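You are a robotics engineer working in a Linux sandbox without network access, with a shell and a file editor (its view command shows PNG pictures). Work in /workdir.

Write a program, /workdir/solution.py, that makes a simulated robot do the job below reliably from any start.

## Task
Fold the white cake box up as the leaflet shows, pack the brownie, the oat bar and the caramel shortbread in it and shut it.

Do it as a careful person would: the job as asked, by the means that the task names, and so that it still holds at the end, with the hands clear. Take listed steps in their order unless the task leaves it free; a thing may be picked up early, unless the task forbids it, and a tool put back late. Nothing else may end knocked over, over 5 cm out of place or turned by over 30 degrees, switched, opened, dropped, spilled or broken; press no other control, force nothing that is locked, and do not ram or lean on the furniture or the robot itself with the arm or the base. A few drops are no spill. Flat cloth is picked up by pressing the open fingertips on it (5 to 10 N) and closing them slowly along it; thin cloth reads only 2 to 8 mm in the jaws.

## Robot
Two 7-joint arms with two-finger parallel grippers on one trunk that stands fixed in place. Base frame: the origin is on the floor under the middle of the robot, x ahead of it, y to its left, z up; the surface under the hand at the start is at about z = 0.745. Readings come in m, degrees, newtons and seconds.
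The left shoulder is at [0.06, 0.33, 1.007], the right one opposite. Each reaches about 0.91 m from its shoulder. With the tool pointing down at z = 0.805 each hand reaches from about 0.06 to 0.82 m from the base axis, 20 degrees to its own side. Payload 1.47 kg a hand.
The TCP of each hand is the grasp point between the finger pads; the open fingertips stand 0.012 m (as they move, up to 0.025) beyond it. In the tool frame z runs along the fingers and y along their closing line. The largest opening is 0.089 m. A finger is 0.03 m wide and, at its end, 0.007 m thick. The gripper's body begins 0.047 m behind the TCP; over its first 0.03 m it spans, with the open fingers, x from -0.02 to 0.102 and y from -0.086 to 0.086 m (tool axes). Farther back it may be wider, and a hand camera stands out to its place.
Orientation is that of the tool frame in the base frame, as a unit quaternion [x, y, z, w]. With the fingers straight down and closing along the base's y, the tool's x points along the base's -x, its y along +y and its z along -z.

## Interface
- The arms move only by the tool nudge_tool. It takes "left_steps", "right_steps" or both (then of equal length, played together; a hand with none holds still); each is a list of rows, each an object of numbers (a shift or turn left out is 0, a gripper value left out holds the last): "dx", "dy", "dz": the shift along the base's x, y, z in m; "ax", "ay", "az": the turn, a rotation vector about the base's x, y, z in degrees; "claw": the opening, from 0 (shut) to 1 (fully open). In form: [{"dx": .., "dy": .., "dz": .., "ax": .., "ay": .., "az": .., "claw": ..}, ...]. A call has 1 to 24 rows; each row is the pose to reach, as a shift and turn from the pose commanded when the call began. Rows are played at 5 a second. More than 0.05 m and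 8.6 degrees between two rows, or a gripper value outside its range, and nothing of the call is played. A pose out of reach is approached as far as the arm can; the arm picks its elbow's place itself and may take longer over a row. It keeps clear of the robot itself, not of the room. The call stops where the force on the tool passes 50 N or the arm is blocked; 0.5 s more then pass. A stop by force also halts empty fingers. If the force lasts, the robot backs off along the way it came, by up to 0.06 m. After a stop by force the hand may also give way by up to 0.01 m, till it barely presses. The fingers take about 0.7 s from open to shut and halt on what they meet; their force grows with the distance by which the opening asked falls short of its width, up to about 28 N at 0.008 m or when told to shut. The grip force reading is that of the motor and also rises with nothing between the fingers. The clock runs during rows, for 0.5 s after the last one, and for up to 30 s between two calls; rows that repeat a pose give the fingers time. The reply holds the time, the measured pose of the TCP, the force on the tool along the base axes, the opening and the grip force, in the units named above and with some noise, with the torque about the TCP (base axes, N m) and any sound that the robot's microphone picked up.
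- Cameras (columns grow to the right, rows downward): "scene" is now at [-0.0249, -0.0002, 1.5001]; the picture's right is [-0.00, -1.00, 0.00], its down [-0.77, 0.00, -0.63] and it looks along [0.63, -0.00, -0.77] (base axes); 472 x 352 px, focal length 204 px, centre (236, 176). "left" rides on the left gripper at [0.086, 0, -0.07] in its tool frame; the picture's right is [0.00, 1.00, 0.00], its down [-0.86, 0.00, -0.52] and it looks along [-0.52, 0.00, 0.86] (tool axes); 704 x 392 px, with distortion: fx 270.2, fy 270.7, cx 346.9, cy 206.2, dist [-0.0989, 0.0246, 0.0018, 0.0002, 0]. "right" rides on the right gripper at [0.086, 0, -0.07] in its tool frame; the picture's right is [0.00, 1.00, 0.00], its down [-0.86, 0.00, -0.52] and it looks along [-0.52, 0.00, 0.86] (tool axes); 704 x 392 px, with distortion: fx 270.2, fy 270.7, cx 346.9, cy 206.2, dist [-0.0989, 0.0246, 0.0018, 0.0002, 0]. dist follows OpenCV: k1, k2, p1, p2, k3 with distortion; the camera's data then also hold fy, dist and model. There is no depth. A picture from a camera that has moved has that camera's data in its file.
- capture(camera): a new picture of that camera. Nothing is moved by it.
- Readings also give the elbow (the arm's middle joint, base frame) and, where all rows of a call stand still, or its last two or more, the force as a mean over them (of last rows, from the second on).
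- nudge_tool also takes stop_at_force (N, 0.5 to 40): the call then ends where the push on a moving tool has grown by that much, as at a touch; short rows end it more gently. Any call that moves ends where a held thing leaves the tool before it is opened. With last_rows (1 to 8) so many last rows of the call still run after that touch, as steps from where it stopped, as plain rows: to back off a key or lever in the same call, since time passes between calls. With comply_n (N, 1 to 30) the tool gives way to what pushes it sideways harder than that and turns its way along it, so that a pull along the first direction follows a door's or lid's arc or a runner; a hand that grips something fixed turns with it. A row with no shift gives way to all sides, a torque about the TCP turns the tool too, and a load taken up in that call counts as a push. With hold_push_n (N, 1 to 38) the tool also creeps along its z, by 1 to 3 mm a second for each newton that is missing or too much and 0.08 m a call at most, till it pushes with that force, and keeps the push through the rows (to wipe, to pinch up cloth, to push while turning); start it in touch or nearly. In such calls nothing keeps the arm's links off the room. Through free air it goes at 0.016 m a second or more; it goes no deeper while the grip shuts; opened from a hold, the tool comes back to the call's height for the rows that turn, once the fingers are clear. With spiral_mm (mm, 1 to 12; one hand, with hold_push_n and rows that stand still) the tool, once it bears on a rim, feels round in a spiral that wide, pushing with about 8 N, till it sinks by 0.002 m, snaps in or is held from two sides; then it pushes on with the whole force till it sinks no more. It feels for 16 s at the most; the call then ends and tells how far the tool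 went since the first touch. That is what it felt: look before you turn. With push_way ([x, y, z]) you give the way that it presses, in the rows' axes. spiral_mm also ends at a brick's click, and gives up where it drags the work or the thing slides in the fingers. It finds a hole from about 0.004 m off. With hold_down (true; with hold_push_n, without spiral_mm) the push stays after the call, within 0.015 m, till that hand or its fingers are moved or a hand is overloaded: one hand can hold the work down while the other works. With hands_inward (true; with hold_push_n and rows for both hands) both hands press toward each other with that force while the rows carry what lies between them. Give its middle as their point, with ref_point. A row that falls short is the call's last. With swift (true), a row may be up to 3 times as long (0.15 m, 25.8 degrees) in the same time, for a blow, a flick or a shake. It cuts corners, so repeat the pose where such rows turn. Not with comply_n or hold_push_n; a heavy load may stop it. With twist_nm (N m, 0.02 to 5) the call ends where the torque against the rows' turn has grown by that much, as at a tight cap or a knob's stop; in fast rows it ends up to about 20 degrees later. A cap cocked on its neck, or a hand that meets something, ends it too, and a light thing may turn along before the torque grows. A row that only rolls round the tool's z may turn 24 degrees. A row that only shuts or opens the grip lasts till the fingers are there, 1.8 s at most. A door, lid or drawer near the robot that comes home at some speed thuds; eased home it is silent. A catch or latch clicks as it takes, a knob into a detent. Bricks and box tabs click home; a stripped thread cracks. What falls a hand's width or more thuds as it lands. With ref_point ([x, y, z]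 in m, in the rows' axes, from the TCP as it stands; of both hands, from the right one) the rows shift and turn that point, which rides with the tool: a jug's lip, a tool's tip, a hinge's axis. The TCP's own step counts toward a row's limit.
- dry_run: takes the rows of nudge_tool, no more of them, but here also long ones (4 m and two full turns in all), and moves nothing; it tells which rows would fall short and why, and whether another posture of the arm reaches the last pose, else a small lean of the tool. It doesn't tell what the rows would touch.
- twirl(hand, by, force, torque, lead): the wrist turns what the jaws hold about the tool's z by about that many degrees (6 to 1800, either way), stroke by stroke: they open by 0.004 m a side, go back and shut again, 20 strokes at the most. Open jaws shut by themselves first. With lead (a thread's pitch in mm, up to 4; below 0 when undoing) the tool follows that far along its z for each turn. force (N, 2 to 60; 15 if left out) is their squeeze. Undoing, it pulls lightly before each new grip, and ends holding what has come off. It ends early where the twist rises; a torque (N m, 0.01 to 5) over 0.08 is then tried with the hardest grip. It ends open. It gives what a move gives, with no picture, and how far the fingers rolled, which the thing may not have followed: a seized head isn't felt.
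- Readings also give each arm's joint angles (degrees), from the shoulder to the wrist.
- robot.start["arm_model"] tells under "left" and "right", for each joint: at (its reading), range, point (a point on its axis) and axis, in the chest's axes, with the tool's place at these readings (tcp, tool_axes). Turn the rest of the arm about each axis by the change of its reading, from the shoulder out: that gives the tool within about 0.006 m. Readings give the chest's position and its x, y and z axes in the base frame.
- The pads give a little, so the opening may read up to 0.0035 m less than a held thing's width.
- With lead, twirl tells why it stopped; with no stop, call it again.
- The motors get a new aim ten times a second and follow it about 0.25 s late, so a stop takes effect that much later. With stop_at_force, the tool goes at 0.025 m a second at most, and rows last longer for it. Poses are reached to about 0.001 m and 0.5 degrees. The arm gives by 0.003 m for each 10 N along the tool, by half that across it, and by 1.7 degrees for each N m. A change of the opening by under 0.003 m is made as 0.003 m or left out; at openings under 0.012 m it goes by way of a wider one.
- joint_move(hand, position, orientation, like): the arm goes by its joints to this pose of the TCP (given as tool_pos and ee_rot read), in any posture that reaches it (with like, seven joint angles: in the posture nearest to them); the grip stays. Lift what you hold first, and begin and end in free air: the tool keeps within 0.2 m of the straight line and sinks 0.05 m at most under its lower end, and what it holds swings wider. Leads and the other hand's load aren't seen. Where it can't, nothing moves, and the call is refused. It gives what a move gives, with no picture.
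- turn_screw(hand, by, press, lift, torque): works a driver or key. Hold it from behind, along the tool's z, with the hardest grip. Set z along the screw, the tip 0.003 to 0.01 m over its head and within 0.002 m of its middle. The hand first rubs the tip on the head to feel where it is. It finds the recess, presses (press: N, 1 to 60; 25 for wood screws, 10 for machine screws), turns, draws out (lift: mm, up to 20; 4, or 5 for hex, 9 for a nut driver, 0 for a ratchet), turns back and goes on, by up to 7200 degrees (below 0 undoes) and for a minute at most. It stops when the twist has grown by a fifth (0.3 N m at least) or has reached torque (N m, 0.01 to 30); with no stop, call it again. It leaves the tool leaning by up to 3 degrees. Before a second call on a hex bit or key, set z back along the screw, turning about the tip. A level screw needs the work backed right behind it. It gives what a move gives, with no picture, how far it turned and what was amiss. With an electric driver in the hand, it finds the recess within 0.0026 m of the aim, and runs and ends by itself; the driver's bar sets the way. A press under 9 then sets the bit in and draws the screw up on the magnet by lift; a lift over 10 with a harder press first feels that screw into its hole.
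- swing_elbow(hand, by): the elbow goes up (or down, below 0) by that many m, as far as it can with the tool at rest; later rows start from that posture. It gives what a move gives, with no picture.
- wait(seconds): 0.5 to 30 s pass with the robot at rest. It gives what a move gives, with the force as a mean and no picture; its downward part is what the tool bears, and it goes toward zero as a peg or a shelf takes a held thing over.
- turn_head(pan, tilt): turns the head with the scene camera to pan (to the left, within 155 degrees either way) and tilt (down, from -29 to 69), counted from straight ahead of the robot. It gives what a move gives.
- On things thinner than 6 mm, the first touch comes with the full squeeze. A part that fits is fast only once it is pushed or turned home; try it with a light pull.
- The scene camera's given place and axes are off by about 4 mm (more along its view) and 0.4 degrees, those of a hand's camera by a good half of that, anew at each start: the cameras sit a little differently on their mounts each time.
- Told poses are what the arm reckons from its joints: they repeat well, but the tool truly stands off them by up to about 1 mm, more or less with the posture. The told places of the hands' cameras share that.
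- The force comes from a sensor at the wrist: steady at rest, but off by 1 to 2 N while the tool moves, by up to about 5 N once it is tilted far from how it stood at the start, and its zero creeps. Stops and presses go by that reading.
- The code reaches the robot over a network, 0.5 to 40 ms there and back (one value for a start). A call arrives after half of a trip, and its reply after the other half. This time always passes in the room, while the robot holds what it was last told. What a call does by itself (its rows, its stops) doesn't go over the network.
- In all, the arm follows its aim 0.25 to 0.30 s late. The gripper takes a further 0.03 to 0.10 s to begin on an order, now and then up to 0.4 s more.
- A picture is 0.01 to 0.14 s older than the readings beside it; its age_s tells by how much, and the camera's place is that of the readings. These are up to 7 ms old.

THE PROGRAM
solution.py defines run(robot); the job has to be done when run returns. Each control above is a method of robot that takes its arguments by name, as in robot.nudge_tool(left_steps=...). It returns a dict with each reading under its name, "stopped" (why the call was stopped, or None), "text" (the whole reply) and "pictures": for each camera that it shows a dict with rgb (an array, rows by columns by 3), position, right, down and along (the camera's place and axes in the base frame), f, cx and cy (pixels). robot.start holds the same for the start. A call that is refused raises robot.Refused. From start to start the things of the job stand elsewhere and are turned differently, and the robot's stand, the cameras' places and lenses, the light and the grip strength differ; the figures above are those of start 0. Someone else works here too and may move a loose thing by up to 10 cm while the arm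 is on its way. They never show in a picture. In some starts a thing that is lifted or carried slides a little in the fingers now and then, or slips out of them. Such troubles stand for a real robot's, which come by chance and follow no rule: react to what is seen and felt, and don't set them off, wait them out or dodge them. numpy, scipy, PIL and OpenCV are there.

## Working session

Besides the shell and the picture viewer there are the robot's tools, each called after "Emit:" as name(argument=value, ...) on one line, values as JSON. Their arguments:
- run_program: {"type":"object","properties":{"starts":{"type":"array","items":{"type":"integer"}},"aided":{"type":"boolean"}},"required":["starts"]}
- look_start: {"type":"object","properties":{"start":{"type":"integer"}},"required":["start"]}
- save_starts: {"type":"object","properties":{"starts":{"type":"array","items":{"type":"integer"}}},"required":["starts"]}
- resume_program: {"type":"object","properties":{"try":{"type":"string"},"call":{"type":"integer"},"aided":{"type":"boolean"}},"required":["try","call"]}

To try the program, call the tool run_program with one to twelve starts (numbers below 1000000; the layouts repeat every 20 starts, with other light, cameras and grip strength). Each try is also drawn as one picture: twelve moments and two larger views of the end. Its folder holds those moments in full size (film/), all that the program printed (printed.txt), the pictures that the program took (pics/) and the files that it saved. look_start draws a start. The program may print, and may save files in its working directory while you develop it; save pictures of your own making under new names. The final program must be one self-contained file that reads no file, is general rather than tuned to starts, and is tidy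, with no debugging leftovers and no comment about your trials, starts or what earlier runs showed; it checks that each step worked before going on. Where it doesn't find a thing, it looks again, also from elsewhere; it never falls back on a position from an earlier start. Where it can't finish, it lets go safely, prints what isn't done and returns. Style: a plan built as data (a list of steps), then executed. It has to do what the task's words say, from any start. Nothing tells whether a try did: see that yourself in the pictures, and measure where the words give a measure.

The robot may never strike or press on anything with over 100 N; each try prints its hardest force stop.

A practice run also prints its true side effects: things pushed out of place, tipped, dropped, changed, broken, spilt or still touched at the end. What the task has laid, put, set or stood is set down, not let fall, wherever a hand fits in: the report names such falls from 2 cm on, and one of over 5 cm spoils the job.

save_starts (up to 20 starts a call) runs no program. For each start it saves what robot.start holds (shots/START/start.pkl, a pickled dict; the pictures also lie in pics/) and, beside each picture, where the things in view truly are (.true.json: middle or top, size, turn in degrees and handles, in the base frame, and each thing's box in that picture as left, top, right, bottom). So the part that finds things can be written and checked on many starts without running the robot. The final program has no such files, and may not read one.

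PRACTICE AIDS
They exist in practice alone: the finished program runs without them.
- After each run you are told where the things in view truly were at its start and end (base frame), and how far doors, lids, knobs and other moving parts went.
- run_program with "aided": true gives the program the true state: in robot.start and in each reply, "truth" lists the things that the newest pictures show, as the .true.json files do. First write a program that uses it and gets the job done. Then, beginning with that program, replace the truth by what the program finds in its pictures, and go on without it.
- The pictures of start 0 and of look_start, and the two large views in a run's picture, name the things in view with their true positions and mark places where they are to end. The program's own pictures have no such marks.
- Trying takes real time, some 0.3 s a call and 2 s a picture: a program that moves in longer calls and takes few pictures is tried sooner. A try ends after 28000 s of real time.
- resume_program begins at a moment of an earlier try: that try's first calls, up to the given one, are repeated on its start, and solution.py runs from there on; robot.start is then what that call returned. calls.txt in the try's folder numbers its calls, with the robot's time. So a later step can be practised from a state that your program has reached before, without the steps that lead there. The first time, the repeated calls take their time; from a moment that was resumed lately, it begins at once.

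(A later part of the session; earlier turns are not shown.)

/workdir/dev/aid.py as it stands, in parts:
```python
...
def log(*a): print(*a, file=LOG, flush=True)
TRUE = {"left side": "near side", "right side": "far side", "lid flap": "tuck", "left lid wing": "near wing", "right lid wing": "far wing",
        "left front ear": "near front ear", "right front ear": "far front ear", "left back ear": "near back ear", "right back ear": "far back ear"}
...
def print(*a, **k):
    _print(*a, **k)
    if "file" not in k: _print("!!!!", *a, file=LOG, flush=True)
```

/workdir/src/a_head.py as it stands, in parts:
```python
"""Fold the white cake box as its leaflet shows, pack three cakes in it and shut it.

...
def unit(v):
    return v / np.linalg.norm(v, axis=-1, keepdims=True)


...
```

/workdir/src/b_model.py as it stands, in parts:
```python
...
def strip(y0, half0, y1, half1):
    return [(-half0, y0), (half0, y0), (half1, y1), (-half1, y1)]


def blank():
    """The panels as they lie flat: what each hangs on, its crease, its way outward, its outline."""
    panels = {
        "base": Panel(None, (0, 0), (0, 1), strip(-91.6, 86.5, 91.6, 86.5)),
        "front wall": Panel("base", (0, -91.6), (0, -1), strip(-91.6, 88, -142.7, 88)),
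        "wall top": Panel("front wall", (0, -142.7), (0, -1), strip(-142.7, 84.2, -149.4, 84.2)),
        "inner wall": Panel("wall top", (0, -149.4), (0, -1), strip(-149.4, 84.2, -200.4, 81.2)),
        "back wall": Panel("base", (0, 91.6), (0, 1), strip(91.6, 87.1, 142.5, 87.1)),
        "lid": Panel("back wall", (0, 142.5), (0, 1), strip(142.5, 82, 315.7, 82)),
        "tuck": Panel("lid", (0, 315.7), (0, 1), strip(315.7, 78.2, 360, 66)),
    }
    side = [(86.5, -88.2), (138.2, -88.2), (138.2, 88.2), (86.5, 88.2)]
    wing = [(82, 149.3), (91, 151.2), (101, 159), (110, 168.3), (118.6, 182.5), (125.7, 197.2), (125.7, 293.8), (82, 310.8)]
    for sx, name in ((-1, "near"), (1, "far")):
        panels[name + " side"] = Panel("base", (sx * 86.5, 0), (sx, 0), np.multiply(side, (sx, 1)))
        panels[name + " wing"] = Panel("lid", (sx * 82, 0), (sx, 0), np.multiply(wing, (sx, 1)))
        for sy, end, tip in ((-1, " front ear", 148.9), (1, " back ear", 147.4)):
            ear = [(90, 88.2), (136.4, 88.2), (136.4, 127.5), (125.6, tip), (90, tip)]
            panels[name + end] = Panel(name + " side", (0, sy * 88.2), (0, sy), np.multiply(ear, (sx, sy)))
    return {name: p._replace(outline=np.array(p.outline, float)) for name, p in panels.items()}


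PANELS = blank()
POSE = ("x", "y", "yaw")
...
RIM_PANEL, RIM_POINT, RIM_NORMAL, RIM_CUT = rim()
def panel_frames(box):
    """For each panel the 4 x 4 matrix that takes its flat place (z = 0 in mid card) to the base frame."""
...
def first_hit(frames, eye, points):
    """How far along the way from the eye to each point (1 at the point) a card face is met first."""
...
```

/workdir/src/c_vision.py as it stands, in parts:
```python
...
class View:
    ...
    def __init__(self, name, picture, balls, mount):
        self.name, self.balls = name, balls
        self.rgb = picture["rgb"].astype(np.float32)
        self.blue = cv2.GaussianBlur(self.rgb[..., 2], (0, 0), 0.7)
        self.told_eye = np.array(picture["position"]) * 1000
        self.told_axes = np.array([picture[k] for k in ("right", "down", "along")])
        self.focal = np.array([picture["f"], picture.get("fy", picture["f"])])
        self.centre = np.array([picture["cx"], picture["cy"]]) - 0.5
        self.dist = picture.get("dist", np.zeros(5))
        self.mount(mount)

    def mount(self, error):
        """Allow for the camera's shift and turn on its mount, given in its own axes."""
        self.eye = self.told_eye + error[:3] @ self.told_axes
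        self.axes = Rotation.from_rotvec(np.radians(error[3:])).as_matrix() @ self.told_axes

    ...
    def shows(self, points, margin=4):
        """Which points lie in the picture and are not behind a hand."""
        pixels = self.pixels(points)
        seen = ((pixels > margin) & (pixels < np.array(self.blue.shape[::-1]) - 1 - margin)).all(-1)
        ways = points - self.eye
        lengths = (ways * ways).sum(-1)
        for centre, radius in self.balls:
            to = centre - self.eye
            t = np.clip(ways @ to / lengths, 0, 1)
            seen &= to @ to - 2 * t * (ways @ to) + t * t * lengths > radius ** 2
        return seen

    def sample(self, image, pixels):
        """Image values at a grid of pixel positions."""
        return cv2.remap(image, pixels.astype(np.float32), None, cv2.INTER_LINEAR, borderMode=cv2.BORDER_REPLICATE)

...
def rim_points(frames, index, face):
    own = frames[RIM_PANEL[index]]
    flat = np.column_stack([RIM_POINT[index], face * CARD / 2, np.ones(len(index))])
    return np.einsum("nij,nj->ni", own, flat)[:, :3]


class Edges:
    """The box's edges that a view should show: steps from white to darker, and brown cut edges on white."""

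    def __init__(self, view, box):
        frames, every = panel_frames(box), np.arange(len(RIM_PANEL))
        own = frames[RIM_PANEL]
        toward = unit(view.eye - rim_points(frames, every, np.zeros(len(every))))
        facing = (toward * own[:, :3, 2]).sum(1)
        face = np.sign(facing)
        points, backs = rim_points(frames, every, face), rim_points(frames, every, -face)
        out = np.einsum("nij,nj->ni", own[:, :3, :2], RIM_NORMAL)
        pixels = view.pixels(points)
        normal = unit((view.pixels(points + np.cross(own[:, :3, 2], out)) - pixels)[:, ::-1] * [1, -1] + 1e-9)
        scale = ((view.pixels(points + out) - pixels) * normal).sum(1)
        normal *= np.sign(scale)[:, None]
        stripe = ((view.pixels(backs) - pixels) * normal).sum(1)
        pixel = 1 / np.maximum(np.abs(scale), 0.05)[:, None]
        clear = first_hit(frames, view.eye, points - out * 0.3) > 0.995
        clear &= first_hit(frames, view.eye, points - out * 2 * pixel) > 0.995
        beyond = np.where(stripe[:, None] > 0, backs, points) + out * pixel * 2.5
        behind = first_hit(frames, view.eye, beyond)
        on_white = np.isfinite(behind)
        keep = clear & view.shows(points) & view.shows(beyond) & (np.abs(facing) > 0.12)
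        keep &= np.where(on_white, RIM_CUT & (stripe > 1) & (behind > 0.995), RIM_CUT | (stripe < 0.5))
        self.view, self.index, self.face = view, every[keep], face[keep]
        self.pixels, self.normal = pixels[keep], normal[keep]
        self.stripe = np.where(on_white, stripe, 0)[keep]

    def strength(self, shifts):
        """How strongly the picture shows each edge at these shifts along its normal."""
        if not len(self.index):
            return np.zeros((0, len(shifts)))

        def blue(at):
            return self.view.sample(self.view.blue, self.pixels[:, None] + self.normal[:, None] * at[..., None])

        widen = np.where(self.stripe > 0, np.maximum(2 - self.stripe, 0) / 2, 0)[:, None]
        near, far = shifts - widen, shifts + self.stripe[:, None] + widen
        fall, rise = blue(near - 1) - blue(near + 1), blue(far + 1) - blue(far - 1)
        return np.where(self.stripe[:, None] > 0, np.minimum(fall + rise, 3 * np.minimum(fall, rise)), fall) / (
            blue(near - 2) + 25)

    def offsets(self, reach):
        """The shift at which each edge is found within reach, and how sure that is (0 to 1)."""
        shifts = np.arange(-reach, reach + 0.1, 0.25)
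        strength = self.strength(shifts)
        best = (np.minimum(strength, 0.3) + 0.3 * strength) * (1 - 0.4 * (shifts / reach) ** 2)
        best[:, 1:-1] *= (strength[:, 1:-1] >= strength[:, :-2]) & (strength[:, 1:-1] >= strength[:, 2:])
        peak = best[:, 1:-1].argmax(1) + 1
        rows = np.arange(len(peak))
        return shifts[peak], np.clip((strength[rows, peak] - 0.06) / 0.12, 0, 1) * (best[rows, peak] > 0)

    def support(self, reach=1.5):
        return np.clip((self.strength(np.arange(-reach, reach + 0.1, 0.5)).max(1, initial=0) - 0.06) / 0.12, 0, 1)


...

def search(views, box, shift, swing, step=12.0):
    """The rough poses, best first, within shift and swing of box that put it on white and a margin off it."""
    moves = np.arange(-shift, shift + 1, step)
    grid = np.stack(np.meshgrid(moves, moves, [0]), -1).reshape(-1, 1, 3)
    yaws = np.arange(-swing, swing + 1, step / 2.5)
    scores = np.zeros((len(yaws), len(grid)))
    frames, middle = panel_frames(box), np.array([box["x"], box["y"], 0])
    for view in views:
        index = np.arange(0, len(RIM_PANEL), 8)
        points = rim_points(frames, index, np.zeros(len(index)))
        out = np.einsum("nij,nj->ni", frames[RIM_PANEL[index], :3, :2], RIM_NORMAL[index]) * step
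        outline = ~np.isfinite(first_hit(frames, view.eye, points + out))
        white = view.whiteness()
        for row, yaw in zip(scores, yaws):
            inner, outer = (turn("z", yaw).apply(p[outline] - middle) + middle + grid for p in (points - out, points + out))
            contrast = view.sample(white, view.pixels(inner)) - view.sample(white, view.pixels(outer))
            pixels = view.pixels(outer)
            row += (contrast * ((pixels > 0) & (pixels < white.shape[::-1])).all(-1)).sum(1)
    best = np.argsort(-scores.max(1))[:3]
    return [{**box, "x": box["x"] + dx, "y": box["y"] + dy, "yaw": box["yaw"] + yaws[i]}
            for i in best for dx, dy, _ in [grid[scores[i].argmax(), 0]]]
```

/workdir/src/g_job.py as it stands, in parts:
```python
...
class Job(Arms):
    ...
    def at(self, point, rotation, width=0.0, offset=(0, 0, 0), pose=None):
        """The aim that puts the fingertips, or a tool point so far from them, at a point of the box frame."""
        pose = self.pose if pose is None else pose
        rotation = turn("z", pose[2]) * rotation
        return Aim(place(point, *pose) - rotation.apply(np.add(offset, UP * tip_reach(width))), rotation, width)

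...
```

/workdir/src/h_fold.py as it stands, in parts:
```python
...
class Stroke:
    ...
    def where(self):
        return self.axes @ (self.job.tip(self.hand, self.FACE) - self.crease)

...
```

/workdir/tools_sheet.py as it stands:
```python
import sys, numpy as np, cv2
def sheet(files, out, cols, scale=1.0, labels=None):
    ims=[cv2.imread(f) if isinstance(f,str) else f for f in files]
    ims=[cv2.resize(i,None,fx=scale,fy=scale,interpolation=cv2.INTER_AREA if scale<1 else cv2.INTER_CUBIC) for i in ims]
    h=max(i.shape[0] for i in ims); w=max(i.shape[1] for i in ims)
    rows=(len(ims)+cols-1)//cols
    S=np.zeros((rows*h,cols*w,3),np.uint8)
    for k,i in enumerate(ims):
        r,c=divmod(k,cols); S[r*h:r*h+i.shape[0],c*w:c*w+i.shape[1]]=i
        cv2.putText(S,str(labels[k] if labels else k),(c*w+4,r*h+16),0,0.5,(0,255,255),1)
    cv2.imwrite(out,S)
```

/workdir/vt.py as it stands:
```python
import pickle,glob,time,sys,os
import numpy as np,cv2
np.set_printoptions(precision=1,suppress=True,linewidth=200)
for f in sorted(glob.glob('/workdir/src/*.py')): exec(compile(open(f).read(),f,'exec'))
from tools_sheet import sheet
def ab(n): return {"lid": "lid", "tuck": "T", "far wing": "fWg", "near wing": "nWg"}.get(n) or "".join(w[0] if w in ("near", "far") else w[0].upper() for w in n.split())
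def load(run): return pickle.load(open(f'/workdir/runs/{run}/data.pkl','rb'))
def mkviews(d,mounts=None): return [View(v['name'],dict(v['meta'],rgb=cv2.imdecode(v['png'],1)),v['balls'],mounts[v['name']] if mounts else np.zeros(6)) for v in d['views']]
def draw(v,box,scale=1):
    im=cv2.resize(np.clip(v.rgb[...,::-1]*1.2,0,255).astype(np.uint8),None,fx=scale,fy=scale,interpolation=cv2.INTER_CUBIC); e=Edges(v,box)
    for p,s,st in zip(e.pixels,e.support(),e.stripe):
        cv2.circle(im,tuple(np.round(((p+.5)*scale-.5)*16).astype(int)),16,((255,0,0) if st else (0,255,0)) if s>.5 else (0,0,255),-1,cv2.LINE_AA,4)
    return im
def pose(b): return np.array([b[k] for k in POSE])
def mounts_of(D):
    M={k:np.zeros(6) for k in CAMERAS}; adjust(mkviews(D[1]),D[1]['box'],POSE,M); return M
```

View /workdir/view/a.png

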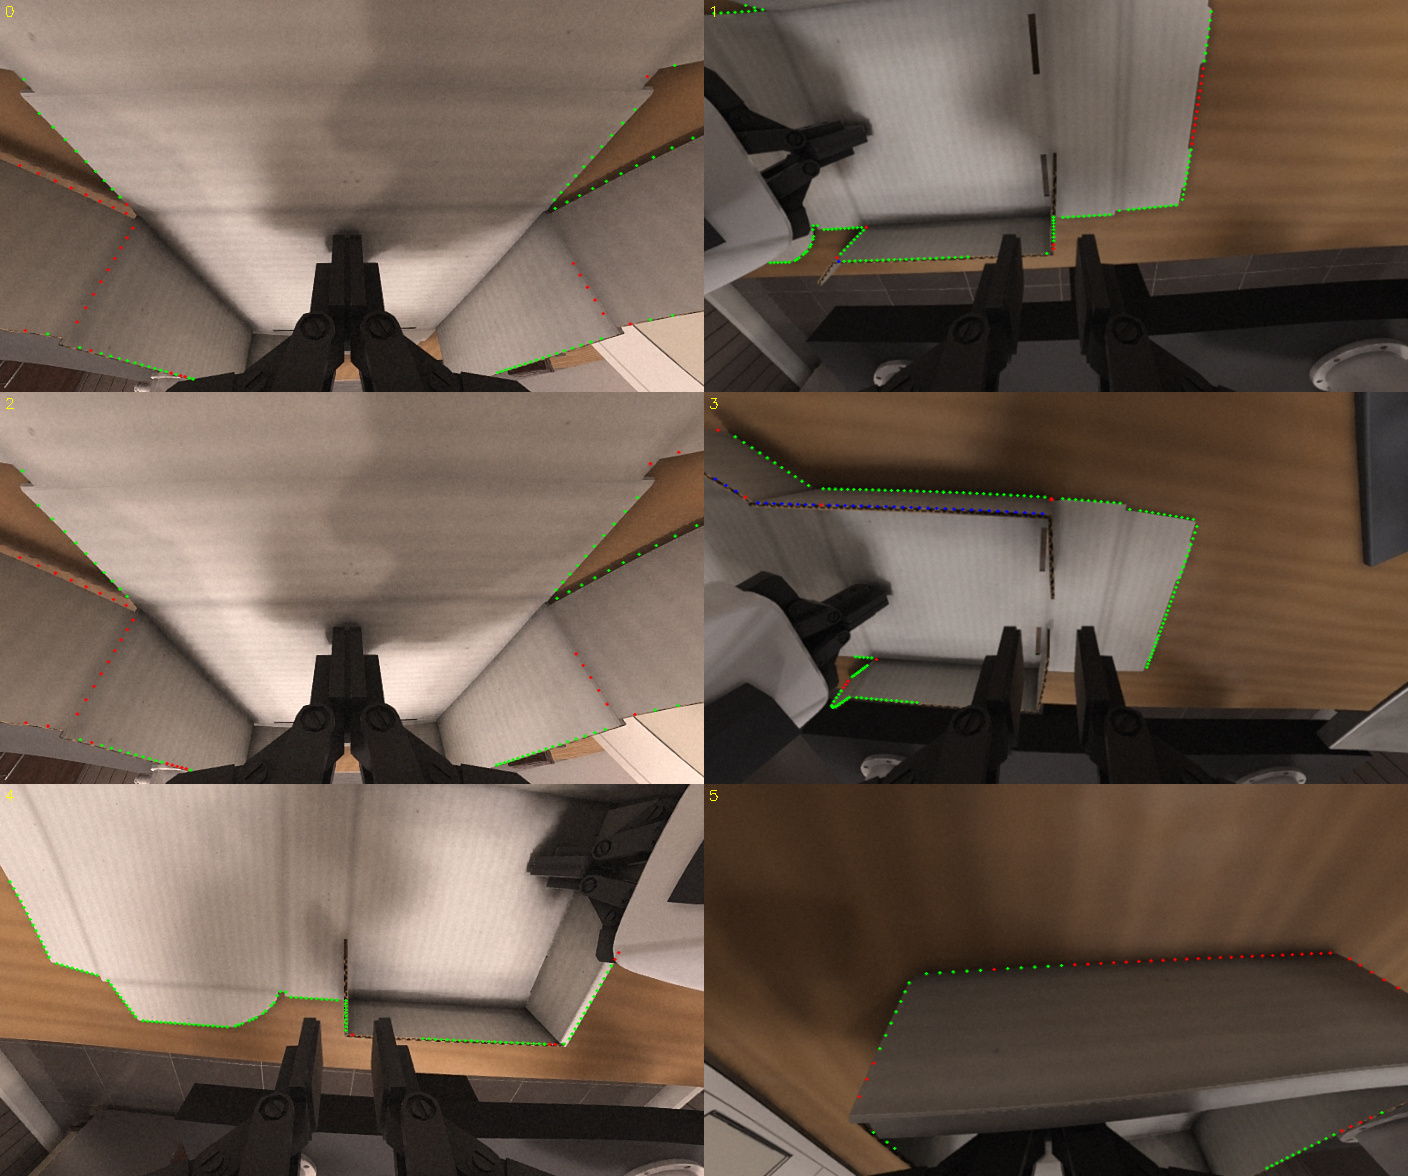

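```bash
cd /workdir && cp -r src /tmp/src_before_vision && python3 - <<'E'
s=open('src/c_vision.py').read()
a=s.index('class Edges:'); b=s.index('def search(')
new='''class Edges:
    """The box's edges that a view should show: steps from white to darker, and brown cut edges on white."""

    def __init__(self, view, box):
        frames, every = panel_frames(box), np.arange(len(RIM_PANEL))
        own = frames[RIM_PANEL]
        toward = unit(view.eye - rim_points(frames, every, np.zeros(len(every))))
        face = np.sign((toward * own[:, :3, 2]).sum(1))
        points, backs = rim_points(frames, every, face), rim_points(frames, every, -face)
        out = np.einsum("nij,nj->ni", own[:, :3, :2], RIM_NORMAL)
        along = np.cross(own[:, :3, 2], out)
        across = unit(np.cross(along, toward))
        across *= np.sign((across * out).sum(1, keepdims=True))
        pixels = view.pixels(points)
        normal = unit((view.pixels(points + along) - pixels)[:, ::-1] * [1, -1] + 1e-9)
        scale = ((view.pixels(points + across) - pixels) * normal).sum(1)
        normal *= np.sign(scale)[:, None]
        scale = np.maximum(np.abs(scale), 0.05)
        stripe = ((view.pixels(backs) - pixels) * normal).sum(1)
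        beyond = points + across * ((np.maximum(stripe, 0) + 2.5) / scale + 2 * ~RIM_CUT)[:, None]
        before, behind = (first_hit(frames, view.eye, p) for p in (points - across * 2 / scale[:, None], beyond))
        on_white = np.isfinite(behind)
        keep = view.shows(points) & view.shows(beyond) & (first_hit(frames, view.eye, points - out * 0.3) > 0.995)
        keep &= np.isfinite(before) & (before > 0.98) & (np.abs((along * toward).sum(1)) < 0.9)
        keep &= np.where(on_white, RIM_CUT & (stripe > 1) & (behind > 0.995), RIM_CUT | (stripe < 0.5))
        self.view, self.index, self.face = view, every[keep], face[keep]
        self.pixels, self.stripe = pixels[keep], np.where(on_white, stripe, 0)[keep]
        self.normal, self.slack = normal[keep], np.hypot(1, scale * np.where(RIM_CUT, 0.35, 0.7))[keep]

    def strength(self, shifts):
        """How strongly the picture shows each edge at these shifts along its normal, in units of its slack."""
        if not len(self.index):
            return np.zeros((0, len(shifts)))

        def blue(at):
            return self.view.sample(self.view.blue, self.pixels[:, None] + self.normal[:, None] * at[..., None])

        shifts = shifts * self.slack[:, None]
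        widen = np.where(self.stripe > 0, np.maximum(2 - self.stripe, 0) / 2, 0)[:, None]
        near, far = shifts - widen, shifts + self.stripe[:, None] + widen
        fall, rise = blue(near - 1) - blue(near + 1), blue(far + 1) - blue(far - 1)
        return np.where(self.stripe[:, None] > 0, np.minimum(fall + rise, 3 * np.minimum(fall, rise)), fall) / (
            blue(near - 2) + 25)

    def offsets(self, reach):
        """The shift at which each edge is found within reach, and how sure that is (0 to 1)."""
        shifts = np.arange(-reach, reach + 0.1, 0.25)
        strength = self.strength(shifts)
        best = (np.minimum(strength, 0.3) + 0.3 * strength) * (1 - 0.4 * (shifts / reach) ** 2)
        best[:, 1:-1] *= (strength[:, 1:-1] >= strength[:, :-2]) & (strength[:, 1:-1] >= strength[:, 2:])
        peak = best[:, 1:-1].argmax(1) + 1
        rows = np.arange(len(peak))
        return shifts[peak], np.clip((strength[rows, peak] - 0.06) / 0.12, 0, 1) * (best[rows, peak] > 0)

    def support(self, reach):
        return np.clip((self.strength(np.arange(-reach, reach + 0.1, 0.5)).max(1, initial=0) - 0.06) / 0.12, 0, 1)

    def shifts(self, frames):
        """How far along their normals these edges lie when the panels have other frames."""
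        return ((self.view.pixels(rim_points(frames, self.index, self.face)) - self.pixels) * self.normal).sum(1) / self.slack


def adjust(views, box, free, mounts=None, reaches=(10, 7, 5, 3, 2.5, 2.5)):
    """Fit entries of box to the views' edges (free tells how far each may be off); with mounts, the cameras too."""
    cameras = sorted({v.name for v in views}) if mounts is not None else []
    start = np.r_[[box[k] for k in free], np.zeros(6 * len(cameras))]
    spread = np.r_[list(free.values()), [0.6, 0.6, 0.6, 0.06, 0.06, 0.06] * len(cameras)]

    def apply(values):
        for i, name in enumerate(cameras):
            mounts[name] = values[len(free) + 6 * i:][:6]
            for view in views:
                if view.name == name:
                    view.mount(mounts[name])
        return {**box, **dict(zip(free, values))}

    values = np.concatenate([start[:len(free)]] + [mounts[name] for name in cameras])
    for reach in reaches:
        state = apply(values)
        edges = [Edges(view, state) for view in views]
        offset, sure = np.concatenate([e.offsets(reach) for e in edges], axis=1)
        nudged = (panel_frames(apply(values + 0.01 * d)) for d in np.eye(len(values)))
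        slopes = np.column_stack([np.concatenate([e.shifts(frames) for e in edges]) / 0.01 for frames in nudged])
        step = np.zeros(len(values))
        for width in (reach, reach / 2, reach / 4, reach / 4):
            weighted = slopes.T * sure / (1 + ((offset - slopes @ step) / width) ** 2) ** 2
            step = np.linalg.solve(weighted @ slopes + np.diag(spread ** -2),
                                   weighted @ offset + (start - values) / spread ** 2)
        values = values + step
    return apply(values)


def support(views, box, panels=PANELS, reach=1.5):
    """For each edge point of these panels that the views should show, how well they bear it out (0 to 1)."""
    numbers = [list(PANELS).index(name) for name in panels]
    return np.concatenate([e.support(reach)[np.isin(RIM_PANEL[e.index], numbers)] for e in (Edges(view, box) for view in views)])


def fit(views, box, moved):
    """The box that suits the views best near this one; the folds that have moved may be anywhere."""
    def merit(state, reach=1.5):
        return (support(views, state, reach=reach) - 0.4).sum()

    free = {**{name: 0.5 for name in PANELS if abs(box[name]) > 3}, **dict.fromkeys(moved, 5), **dict.fromkeys(POSE, 20)}
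    best = adjust(views, box, free)
    for name in moved:
        rival = max(({**best, name: angle} for angle in np.arange(-60, 131, 3.0)), key=lambda state: merit(state, 3))
        if abs(rival[name] - best[name]) > 3:
            rival = adjust(views, rival, free)
            best = rival if merit(rival) > merit(best) + 4 else best
    return best


'''
s=s[:a]+new+s[b:]
open('src/c_vision.py','w').write(s)
s=open('vt.py').read()
s=s.replace("e.support()","e.support(1.5)").replace("D[1]['box'],POSE,M)","D[1]['box'],dict.fromkeys(POSE,20),M)")
open('vt.py','w').write(s)
E
cat > t1.py <<'E'
from vt import *
USUAL={'fS':90,'nS':90,'FW':(46,90),'WT':(4,80),'IW':(33,99)}
def usual(d,n,i):
    st=d['step']
    if 'side' in n: return 90
    if 'ear' in n: return 86 if 'ear' in st else -40
    if 'raise the front' in st: return {'front wall':46,'wall top':4,'inner wall':33}[n]
    if 'roll' in st: return {'front wall':90,'wall top':80,'inner wall':99}[n]
    if 'lift the lid' in st: return {'lid':11,'tuck':0}[n]
    if 'back wall' in st: return {'back wall':26,'lid':12,'tuck':0}[n]
    if 'wing' in n: return 90
    if 'tuck' in st: return 49
    if d['args']==('lid','tuck'): return d['prior'][n]
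    return 90
for r in sys.argv[1:]:
    D=load(r); M=mounts_of(D); box=dict(D[1]['box']); last=D[1]['box']
    for i,d in enumerate(D):
        if d['kind']!='look': continue
        V=mkviews(d,M); t=time.time()
        box.update({k:v for k,v in d['prior'].items() if v!=last[k]}); last=d['box']
        box.update({n:usual(d,n,i) for n in d['args']})
        box=fit(V,box,d['args']); S=support(V,box)
        other=[f"{ab(n)}{box[n]-d['box'][n]:+.0f}" for n in PANELS if n not in d['args'] and abs(box[n]-d['box'][n])>3]
        if d['args'] or np.abs(pose(box)-pose(d['box'])).max()>1.2 or S.mean()<.7:
          print(i,d['step'][-12:],pose(box)-pose(d['box']),'%.2f/%d'%(S.mean(),len(S)),*['%s=%.0f%+.1f(%d/%d)'%(ab(n),d['box'][n],box[n]-d['box'][n],s.sum(),len(s)) for n in d['args'] for s in [support(V,box,[n])]],*other,'%.1fs'%(time.time()-t))
E
python3 t1.py 061_start17
```

```text
3 e work place [-0.3 -1.3  0.1] 0.96/592 0.2s
6  far side up [-0.6 -0.8 -0. ] 0.93/562 fS=88-0.8(93/102) fFE=-37+0.6(26/41) fBE=-37+0.2(36/38) 3.6s
9 near side up [ 0.1  0.4 -0.1] 0.80/560 nS=90-1.5(93/104) nFE=-40+1.0(30/33) nBE=-40+0.3(45/48) 3.6s
12 front ear in [-0.4 -0.3 -0.2] 0.78/465 nFE=84+1.5(10/11) 1.1s
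14 front ear in [-0.6 -1.1 -0.1] 0.85/486 fFE=85+2.2(14/16) 1.1s
17 e front wall [-0.1 -2.3 -0.2] 0.79/425 FW=45+2.4(18/19) WT=6-2.2(1/1) IW=33-0.9(79/106) 3.2s
18 ver the ears [-0.1 -2.4 -0.2] 0.79/426 0.1s
19 ver the ears [ 0.5 -0.7  0.1] 0.92/639 FW=90+35.5(49/60) WT=80+9.2(0/0) IW=99-0.5(42/48) nFE-4 3.7s
24  back ear in [0.5 0.  0.1] 0.69/536 nBE=86+0.0(11/11) FW+35 WT+9 nFE-4 1.4s
26  back ear in [1.  0.  0.1] 0.76/617 fBE=86+0.6(15/15) FW+35 WT+9 nFE-4 1.5s
28 lift the lid [ 1.2 -1.7  0.2] 0.85/469 FW+35 WT+9 nFE-4 0.2s
29 lift the lid [ 0.9 -1.2  0.2] 0.87/514 lid=10+0.4(13/15) T=1-0.5(117/117) FW+35 WT+9 nFE-4 2.9s
31 he back wall [ 1.8 -0.3  0.3] 0.77/508 BW=34-2.4(16/16) lid=8+3.3(8/11) T=3-4.8(60/68) FW+35 WT+9 nFE-3 4.0s
32 the far wing [ 1.5 -0.2  0.3] 0.80/508 FW+35 WT+9 lid+4 T-5 nFE-3 0.2s
33 the far wing [ 0.3  0.2 -0.1] 0.72/515 fWg=91-0.4(54/55) FW+35 WT+9 T-5 nFE-3 1.6s
35 he near wing [1.  0.8 0.6] 0.81/547 nWg=90+4.9(61/64) FW+35 WT+9 T-5 nFE-3 1.4s
37 old the tuck [0.7 0.3 0.8] 0.76/844 T=50-2.6(79/119) FW+36 WT+9 nWg+5 nFE-3 1.5s
51 shut the lid [ 0.3 -0.4  0.2] 0.80/509 lid=70-0.1(93/93) T=49-0.8(64/85) FW+36 WT+9 nWg+4 nBE-5 fBE-4 2.9s
52 shut the lid [ 0.4 -0.4  0.3] 0.71/740 BW=53-0.4(24/28) lid=52+0.9(34/41) FW+35 WT+9 T+9 nWg+4 3.0s
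53 shut the lid [0.2 0.1 0.2] 0.66/765 FW+35 WT+9 T+9 nWg+3 0.2s
54 shut the lid [-0.1  1.1  0.5] 0.62/787 BW=52+8.9(11/15) lid=53-9.9(27/85) FW+35 WT+10 T+9 nWg+4 3.2s
```

```bash
cd /workdir && cat > t2.py <<'E'
from vt import *
D=load('061_start17'); M=mounts_of(D)
ims=[]
for i in (31,37):
    V=mkviews(D[i],M)
    ims+=[draw(v,D[i]['box']) for v in V[:2]]+[draw(V[2],D[i]['box'],2)[130:522,100:804]]
    T=D[i]['views'][2]['truth']; b=D[i]['box']; F=panel_frames(b)
    TR={"left side": "near side", "right side": "far side", "lid flap": "tuck", "left lid wing": "near wing", "right lid wing": "far wing"}
    for n,t in T.items():
        m=TR.get(n,n)
        if m in PANELS and 'pivot' in t:
            f=F[list(PANELS).index(m)]; p=np.linalg.inv(f)@np.r_[np.array(t['pivot'])*1000,1]; print(m,p[:3],PANELS[m].hinge,t['now'],end='; ')
    print(T.get('white cake box'))
sheet([ims[k] for k in (0,3,1,4,2,5)],'view/a.png',2)
E
python3 t2.py
```

```text
tuck [  0.3 315.5   0.3] (0, 315.7) 3.2; far side [86.   0.3  0.2] (86.5, 0) 88.6; near side [-86.   -0.4  -0.3] (-86.5, 0) 88.7; inner wall [  -0.3 -149.3   -0.4] (0, -149.4) 99.7; back wall [ 0.  91.7 -0.6] (0, 91.6) 33.9; wall top [   0.5 -142.5    0.6] (0, -142.7) 79.3; lid [ -0.2 142.7  -0. ] (0, 142.5) 7.7; far wing [ 82.1 229.5  -0.8] (82, 0) 0.1; near wing [-81.9 228.8  -0.3] (-82, 0) 0.2; {'name': 'white cake box', 'centre': [0.465, 0.168, 0.746], 'size': [0.173, 0.183, 0.003], 'yaw': 1.0, 'tilt': 0, 'foot_top_z': [0.745, 0.748]}
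wall top [   0.4 -142.7   -0.4] (0, -142.7) 79.1; far side [86.  -0.2 -0.1] (86.5, 0) 88.7; near side [-86.  -0.   0.] (-86.5, 0) 88.7; tuck [  0.  315.7   0.3] (0, 315.7) 49.6; inner wall [  -0.6 -149.3   -0.4] (0, -149.4) 99.9; front wall [  0.4 -92.1   0.5] (0, -91.6) 89.5; back wall [-0.3 91.6 -0.6] (0, 91.6) 29.8; lid [  0.3 142.7   0.1] (0, 142.5) 9.3; far wing [ 82.5 229.4  -0.2] (82, 0) 90.9; {'name': 'white cake box', 'centre': [0.465, 0.168, 0.746], 'size': [0.173, 0.183, 0.003], 'yaw': 1.0, 'tilt': 0, 'foot_top_z': [0.745, 0.748]}
```

View /workdir/view/a.png

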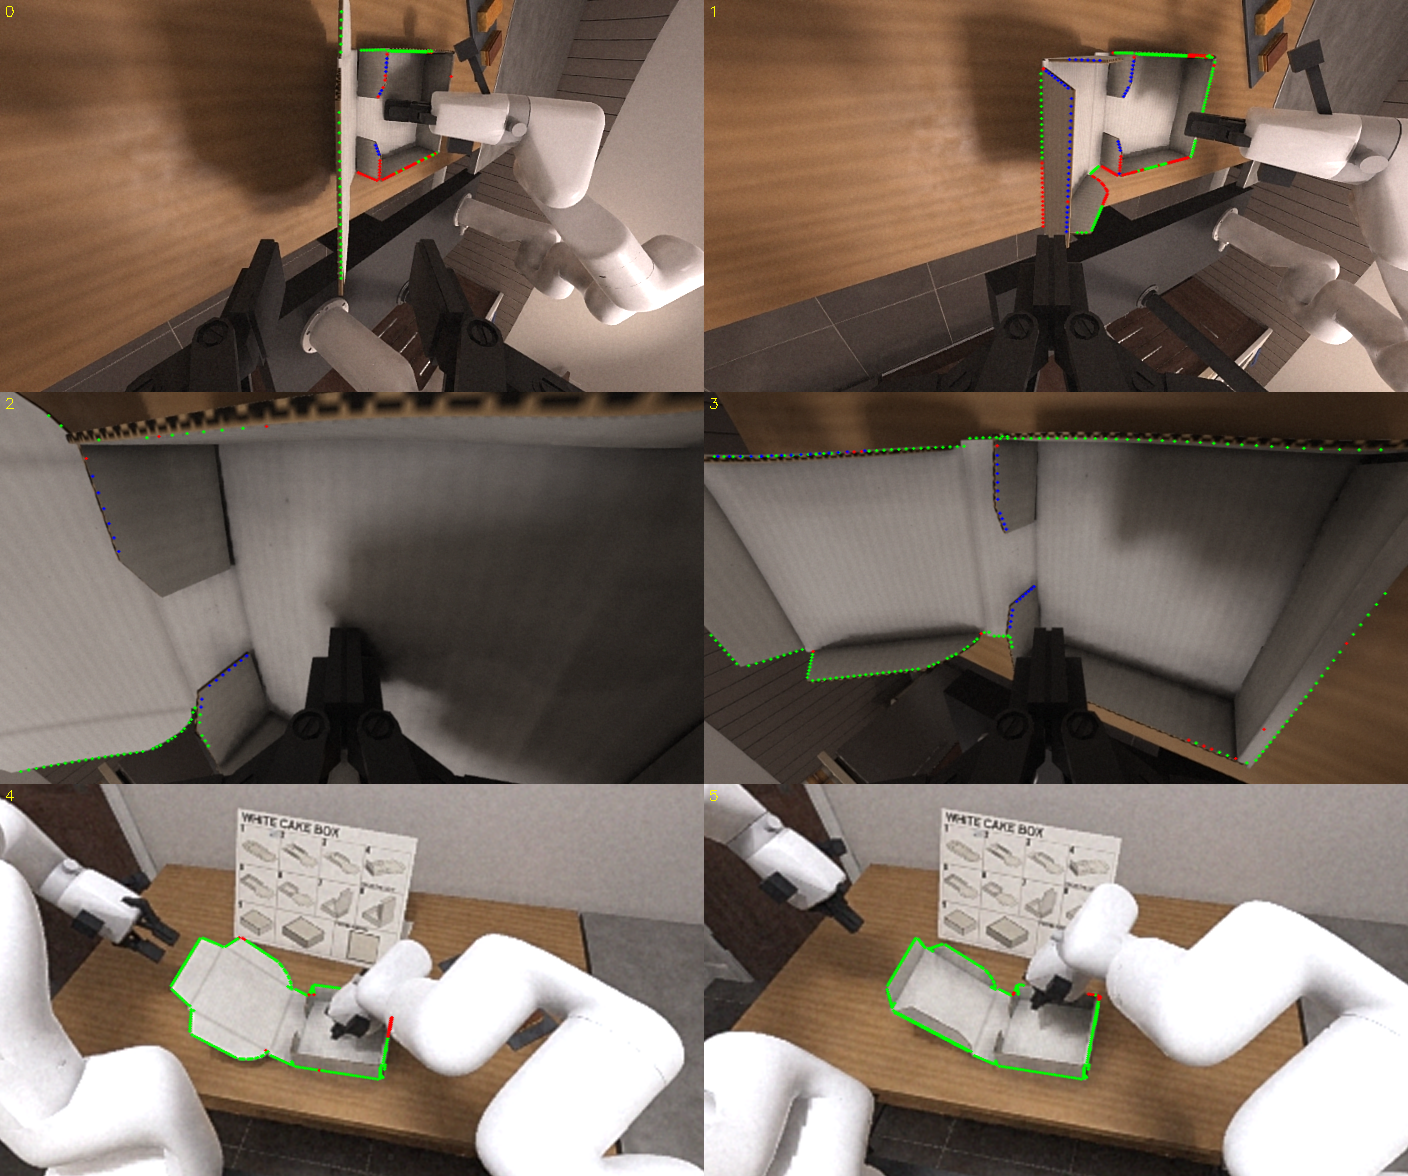

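```bash
cd /workdir && python3 - <<'E'
s=open('src/c_vision.py').read()
s=s.replace('''        self.blue = cv2.GaussianBlur(self.rgb[..., 2], (0, 0), 0.7)
''','''        red, _, blue = cv2.split(cv2.GaussianBlur(self.rgb, (0, 0), 0.7))
        self.card = np.dstack([np.log(blue + 25), np.log((blue + 25) / (red + 25))])
''')
s=s.replace("np.array(self.blue.shape[::-1])","np.array(self.rgb.shape[1::-1])")
a=s.index("        def blue(at):"); b=s.index("    def offsets(")
s=s[:a]+'''        def card(at):
            return self.view.sample(self.view.card, self.pixels[:, None] + self.normal[:, None] * at[..., None])

        shifts = shifts * self.slack[:, None]
        widen = np.where(self.stripe > 0, np.maximum(2 - self.stripe, 0) / 2, 0)[:, None]
        near, far = shifts - widen, shifts + self.stripe[:, None] + widen
        fall, rise = ((card(a) - card(b)).max(-1) for a, b in ((near - 1, near + 1), (far + 1, far - 1)))
        return np.where(self.stripe[:, None] > 0, np.minimum(fall + rise, 3 * np.minimum(fall, rise)), fall)

'''+s[b:]
a=s.index("def fit("); b=s.index("def search(")
s=s[:a]+'''def fit(views, before, expected):
    """The box that suits the views best, when some folds have gone from where they were toward expected angles."""
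    def merit(state, reach=1.5):
        return (support(views, state, reach=reach) - 0.4).sum()

    free = {**{name: 0.5 for name in PANELS if abs(before[name]) > 3}, **dict.fromkeys(expected, 3), **dict.fromkeys(POSE, 20)}
    best = adjust(views, {**before, **expected}, free)
    for name, usual in expected.items():
        angles = np.arange(min(before[name], usual) - 9, max(before[name], usual) + 10, 3)
        rival = max(({**best, name: angle} for angle in angles), key=lambda state: merit(state, 3))
        if abs(rival[name] - best[name]) > 3:
            rival = adjust(views, rival, free)
            best = rival if merit(rival) > merit(best) + 4 else best
    return best


'''+s[b:]
open('src/c_vision.py','w').write(s)
s=open('src/b_model.py').read()
s=s.replace("strip(-91.6, 86.5, 91.6, 86.5)","strip(-91.6, 86, 91.6, 86)").replace("side = [(86.5, -88.2), (138.2, -88.2), (138.2, 88.2), (86.5, 88.2)]","side = [(86, -88.2), (138.2, -88.2), (138.2, 88.2), (86, 88.2)]").replace("(sx * 86.5, 0)","(sx * 86, 0)")
open('src/b_model.py','w').write(s)
s=open('t1.py').read()
s=s.replace("""        box.update({n:usual(d,n,i) for n in d['args']})
        box=fit(V,box,d['args']);""","""        box=fit(V,box,{n:usual(d,n,i) for n in d['args']});""")
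s=s.replace("*other,","*other,'E%.1f'%np.linalg.norm(np.subtract(*[rim_points(panel_frames(b),np.arange(len(RIM_PANEL)),np.zeros(len(RIM_PANEL))) for b in (box,d['box'])]),axis=1).max(),")
open('t1.py','w').write(s)
E
python3 t1.py 061_start17 061_start8
```

```text
3 e work place [-0.3 -1.4  0. ] 0.96/591 E1.9 0.2s
6  far side up [-0.1 -0.9  0. ] 0.93/561 fS=88-1.4(92/102) fFE=-37+0.1(28/41) fBE=-37-0.1(37/38) E1.5 2.0s
9 near side up [-0.5  0.6 -0.1] 0.70/566 nS=90-2.1(91/101) nFE=-40+45.7(11/23) nBE=-40+126.3(0/23) E104.8 2.8s
12 front ear in [-0.5 -0.8 -0.1] 0.72/459 nFE=84+1.9(10/11) nBE+126 E106.2 0.9s
14 front ear in [-0.2 -1.4 -0.1] 0.83/490 fFE=85+2.4(15/16) nBE+126 E106.4 1.4s
15 e front wall [-0.3 -1.3 -0.1] 0.82/491 nBE+126 E106.2 0.2s
17 e front wall [ 0.3 -1.7  0.1] 0.79/469 FW=45+1.6(19/19) WT=6-1.5(1/1) IW=33-0.4(89/106) nBE+126 E107.3 1.2s
18 ver the ears [ 0.  -1.9  0. ] 0.79/469 nBE+126 E107.1 0.2s
19 ver the ears [-0.2 -0.7 -0.1] 0.90/551 FW=90+1.0(2/3) WT=80+0.4(75/77) IW=99-0.4(23/23) nBE+126 E105.6 2.3s
24  back ear in [ 0.2 -0.   0.1] 0.87/429 nBE=86+0.0(11/11) nFE-3 E3.5 0.3s
26  back ear in [0.7 0.1 0.1] 0.89/526 fBE=86+0.7(14/14) nFE-3 E3.3 1.1s
28 lift the lid [ 0.5 -1.7  0.1] 0.96/410 nFE-3 E5.1 0.2s
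29 lift the lid [ 0.3 -0.8  0.1] 0.96/456 lid=10+0.5(14/14) T=1-1.1(117/117) nFE-3 E4.2 0.8s
31 he back wall [ 1.6 -1.4  0.2] 0.90/447 BW=34-2.9(17/17) lid=8+3.7(8/11) T=3-4.4(61/68) nFE-3 E5.2 0.8s
32 the far wing [ 1.5 -1.6  0.1] 0.91/448 lid+4 T-4 nFE-3 E5.3 0.2s
33 the far wing [ 0.3 -1.  -0.1] 0.93/445 fWg=91+0.1(54/54) T-4 nFE-3 E4.4 1.2s
35 he near wing [ 1.2 -0.5  0.5] 0.95/487 nWg=90+4.3(63/64) T-4 nFE-3 E4.5 0.9s
37 old the tuck [ 0.4 -0.   0.5] 0.93/780 T=50-2.6(95/119) nWg+4 nFE-3 E3.8 1.0s
40  the brownie [ 0.7 -1.5  0.2] 0.92/617 nWg+4 nFE-3 E5.1 0.2s
44  the oat bar [ 0.6 -1.7  0.2] 0.94/680 nWg+4 nFE-3 E5.3 0.2s
50 shut the lid [-0.5 -2.6  0.6] 0.89/840 nWg+3 E6.0 0.2s
51 shut the lid [-2.5 -0.5  1.6] 0.90/408 lid=70+0.0(92/93) T=49-0.7(85/86) nWg+3 nBE-5 fBE-4 E7.2 0.8s
52 shut the lid [ 0.3 -2.1 -0. ] 0.62/497 BW=53+40.9(9/11) lid=52+46.6(44/87) T+9 nWg+3 E296.6 1.1s
53 shut the lid [ 0.5 -2.1 -0.4] 0.59/565 BW+41 lid+47 T+9 nWg+3 E296.9 0.2s
54 shut the lid [ 0.4 14.2 -0.1] 0.52/555 BW=52+36.1(30/37) lid=53+41.8(38/123) T+9 nWg+4 E263.2 0.9s
7  far side up [-0.3 -0.2 -0. ] 0.93/557 fS=88-2.1(94/102) fFE=-37-1.7(24/35) fBE=-37+0.7(34/39) E3.0 1.8s
10 near side up [-0.3 -0.6  0.1] 0.71/518 nS=90-2.2(64/83) nFE=-40+126.4(0/7) nBE=-40+32.0(10/36) E107.6 2.9s
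11 front ear in [ 0.2 -1.4  0.1] 0.87/470 nFE+126 nBE+32 E107.9 0.2s
13 front ear in [-0.5 -0.4  0.1] 0.82/401 nFE=85+0.1(10/11) nBE+32 E32.4 0.5s
15 front ear in [ 0.1 -0.1  0.1] 0.86/444 fFE=84-0.4(15/15) nBE+32 E32.9 1.2s
18 e front wall [-0.7 -1.2  0.1] 0.81/424 FW=45+0.7(30/31) WT=6-1.7(1/1) IW=33+1.2(90/105) nBE+32 E31.7 1.2s
19 ver the ears [-0.7 -1.3  0.1] 0.81/417 nBE+32 E31.6 0.2s
20 ver the ears [ 0.2 -1.7 -0.1] 0.87/537 FW=90+0.0(1/2) WT=79+2.7(64/66) IW=100-66.1(56/68) nFE-5 nBE+32 fFE-6 E52.2 2.6s
21 acking place [-0.3 -1.7 -0.1] 0.90/470 IW-66 nFE-5 nBE+32 fFE-6 E52.0 0.2s
22 acking place [-0.1 -1.6 -0.1] 0.84/313 IW-66 nFE-5 nBE+32 fFE-6 E52.2 0.2s
25  back ear in [0.  0.3 0. ] 0.85/460 nBE=86-1.0(9/11) IW-66 nFE-5 fFE-6 E53.7 1.0s
27  back ear in [0.4 0.4 0.1] 0.90/540 fBE=86-1.0(15/15) IW-66 nFE-5 fFE-6 E53.9 1.2s
30 lift the lid [-0.6 -0.4  0. ] 0.93/457 lid=10+0.1(14/15) T=1-0.5(116/116) IW-66 nFE-5 fFE-6 E53.2 0.8s
32 he back wall [ 1.6 -0.9  0.3] 0.87/473 BW=28-0.6(17/17) lid=13+0.4(10/11) T=-1-0.3(70/70) WT+3 IW-66 nFE-5 fFE-6 E52.9 0.8s
33 the far wing [ 1.6 -1.   0.3] 0.88/487 WT+3 IW-66 nFE-5 fFE-6 E52.8 0.2s
34 the far wing [-0.6 -0.7 -0.1] 0.87/488 fWg=92-2.6(57/58) WT+3 IW-66 nFE-5 fFE-6 E52.9 1.2s
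36 he near wing [ 0.1 -0.8  0.1] 0.91/519 nWg=91+0.9(69/69) WT+3 IW-66 nFE-5 fFE-6 E52.8 1.0s
37 old the tuck [-0.3 -1.2  0.1] 0.92/522 WT+3 IW-66 nFE-5 fFE-6 E52.3 0.2s
38 old the tuck [-0.5 -0.5  0.1] 0.94/824 T=49-1.2(107/111) WT+3 IW-66 nFE-5 fFE-6 E52.9 0.8s
51 shut the lid [ 0.1 -1.8  0.1] 0.88/904 WT+3 IW-67 nFE-5 fFE-6 E52.0 0.2s
52 shut the lid [ 0.1 -0.8  0.5] 0.87/409 lid=71+0.9(92/94) T=48+0.8(84/85) WT+3 IW-67 nFE-5 nBE-4 fFE-6 fBE-5 E53.3 0.7s
53 shut the lid [ 0.2 -2.6  0.3] 0.60/535 BW=53+41.6(1/11) lid=53+46.5(43/80) WT+3 IW-67 T+11 nFE-5 fFE-6 E300.0 1.1s
54 shut the lid [ 0.3 -1.1  0.1] 0.54/640 WT+3 IW-67 BW+42 lid+46 T+11 nFE-5 fFE-6 E299.3 0.2s
55 shut the lid [ 0.3 -1.1  0.3] 0.53/687 BW=52+41.0(13/65) lid=53+54.6(38/79) WT+4 IW-67 T+11 nFE-5 fFE-6 E314.5 0.9s
```

```bash
cd /workdir && python3 - <<'E'
s=open('src/c_vision.py').read()
a=s.index("def fit("); b=s.index("def search(")
s=s[:a]+'''def merit(views, box, panels=PANELS, reach=1.5):
    return (support(views, box, panels, reach) - 0.4).sum()


def riders(name, others):
    """A panel and those that hang on it, short of the others."""
    return [name] + [rider for child, panel in PANELS.items() if panel.parent == name and child not in others
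                     for rider in riders(child, others)]


def borne_out(views, box, folds):
    """Whether the views show the box as a whole, and each of these folds, as box has them."""
    whole, *parts = (support(views, box, panels) for panels in [PANELS] + [riders(name, folds) for name in folds])
    return len(whole) > 100 and whole.mean() > 0.6 and all(part.sum() > 0.6 * len(part) - 3 for part in parts)


def fit(views, box, moved):
    """The box near this one that suits the views best. The folds that have moved are sought at all angles if need be."""
    free = {**{name: 0.5 for name in PANELS if abs(box[name]) > 3}, **dict.fromkeys(moved, 3), **dict.fromkeys(POSE, 20)}
    best = rival = adjust(views, box, free)
    if not moved or borne_out(views, best, moved):
        return best
    for name in moved:
        rival = max(({**rival, name: angle} for angle in np.arange(-60, 101, 3.0)),
                    key=lambda state: merit(views, state, riders(name, moved), 3) - 0.03 * abs(state[name] - box[name]))
    return max(best, adjust(views, rival, free), key=lambda state: merit(views, state))


'''+s[b:]
open('src/c_vision.py','w').write(s)
s=open('t1.py').read()
s=s.replace("if 'ear' in n: return 86 if 'ear' in st else -40","if ' ear' in n: return 86 if ' ear' in st else -40")
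s=s.replace("box=fit(V,box,{n:usual(d,n,i) for n in d['args']});","box=fit(V,{**box,**{n:usual(d,n,i) for n in d['args']}},d['args']);")
s=s.replace("if d['args'] or np.abs(pose(box)-pose(d['box'])).max()>1.2 or S.mean()<.7:","if max([0]+[abs(box[n]-d['box'][n]) for n in d['args']])>2.5 or np.abs(pose(box)-pose(d['box'])).max()>2 or S.mean()<.7 or not borne_out(V,box,d['args']):")
s=s.replace("*other,","borne_out(V,box,d['args']),")
open('t1.py','w').write(s)
E
python3 t1.py 061_start17 061_start8 061_start0
cat > t2.py <<'E'
from vt import *
D=[d for d in load('061_start8') if d['kind']=='cakes']
ims=[mkviews(d)[0].rgb[...,::-1].astype(np.uint8) for d in D]
print([(d['args'][0][:3]) for d in D])
sheet([ims[k] for k in (0,1,2,4,7,8)],'view/a.png',2)
E
python3 t2.py
```

```text
31 he back wall [ 1.6 -1.4  0.2] 0.90/448 BW=34-2.8(17/17) lid=8+3.5(9/11) T=3-5.2(61/68) True E5.3 0.4s
35 he near wing [ 1.2 -0.4  0.6] 0.95/486 nWg=90+5.2(61/63) True E4.7 0.3s
37 old the tuck [ 0.5 -0.   0.6] 0.92/797 T=50-2.7(90/119) True E4.1 0.3s
50 shut the lid [-0.6 -2.5  0.7] 0.89/839 True E6.1 0.2s
51 shut the lid [-2.5 -0.4  1.6] 0.90/418 lid=70-0.0(92/93) T=49-0.7(85/86) True E7.3 0.4s
52 shut the lid [ 0.5 -1.4  0. ] 0.88/539 BW=53+4.5(24/27) lid=52-7.2(25/32) True E7.2 2.6s
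53 shut the lid [-0.5 -2.1  0.3] 0.75/645 True E6.8 0.2s
54 shut the lid [-0.6 -1.3  0.4] 0.72/672 BW=52+6.3(14/15) lid=53-7.9(32/85) True E7.4 2.7s
34 the far wing [-0.6 -0.7 -0.1] 0.89/469 fWg=92-2.7(57/58) True E7.5 0.3s
53 shut the lid [-0.1 -2.   0.5] 0.88/580 BW=53+2.5(26/32) lid=53-6.6(25/30) True E9.8 2.8s
55 shut the lid [-0.1 -0.1  0.5] 0.71/693 BW=52+5.7(11/13) lid=53-7.4(29/83) False E6.9 2.7s
21 e front wall [-1.1 -2.9  0.1] 0.85/445 FW=44+1.7(21/22) WT=4-0.3(1/1) IW=34-1.7(82/107) True E4.2 0.4s
22 ver the ears [-1.4 -3.   0. ] 0.85/442 True E4.2 0.2s
33 he back wall [ 0.5 -0.9  0.1] 0.90/481 BW=28-0.2(17/17) lid=13-0.0(10/12) T=-1-2.7(65/72) True E5.6 0.4s
39 old the tuck [-0.8 -0.8  0.1] 0.94/766 T=50-2.6(109/110) True E5.7 0.3s
53 shut the lid [-3.4 -0.7  1.6] 0.90/415 lid=69-0.3(92/93) T=49+1.7(76/85) True E7.2 0.4s
54 shut the lid [-0.8 -1.2  0. ] 0.89/561 BW=52+7.6(17/21) lid=52-11.2(20/25) True E8.7 2.7s
56 shut the lid [-0.7  1.3  0.3] 0.55/640 BW=52+40.7(14/64) lid=53-54.3(16/50) False E34.7 2.6s
['bro', 'bro', 'bro', 'oat', 'oat', 'oat', 'car', 'car', 'car']
```

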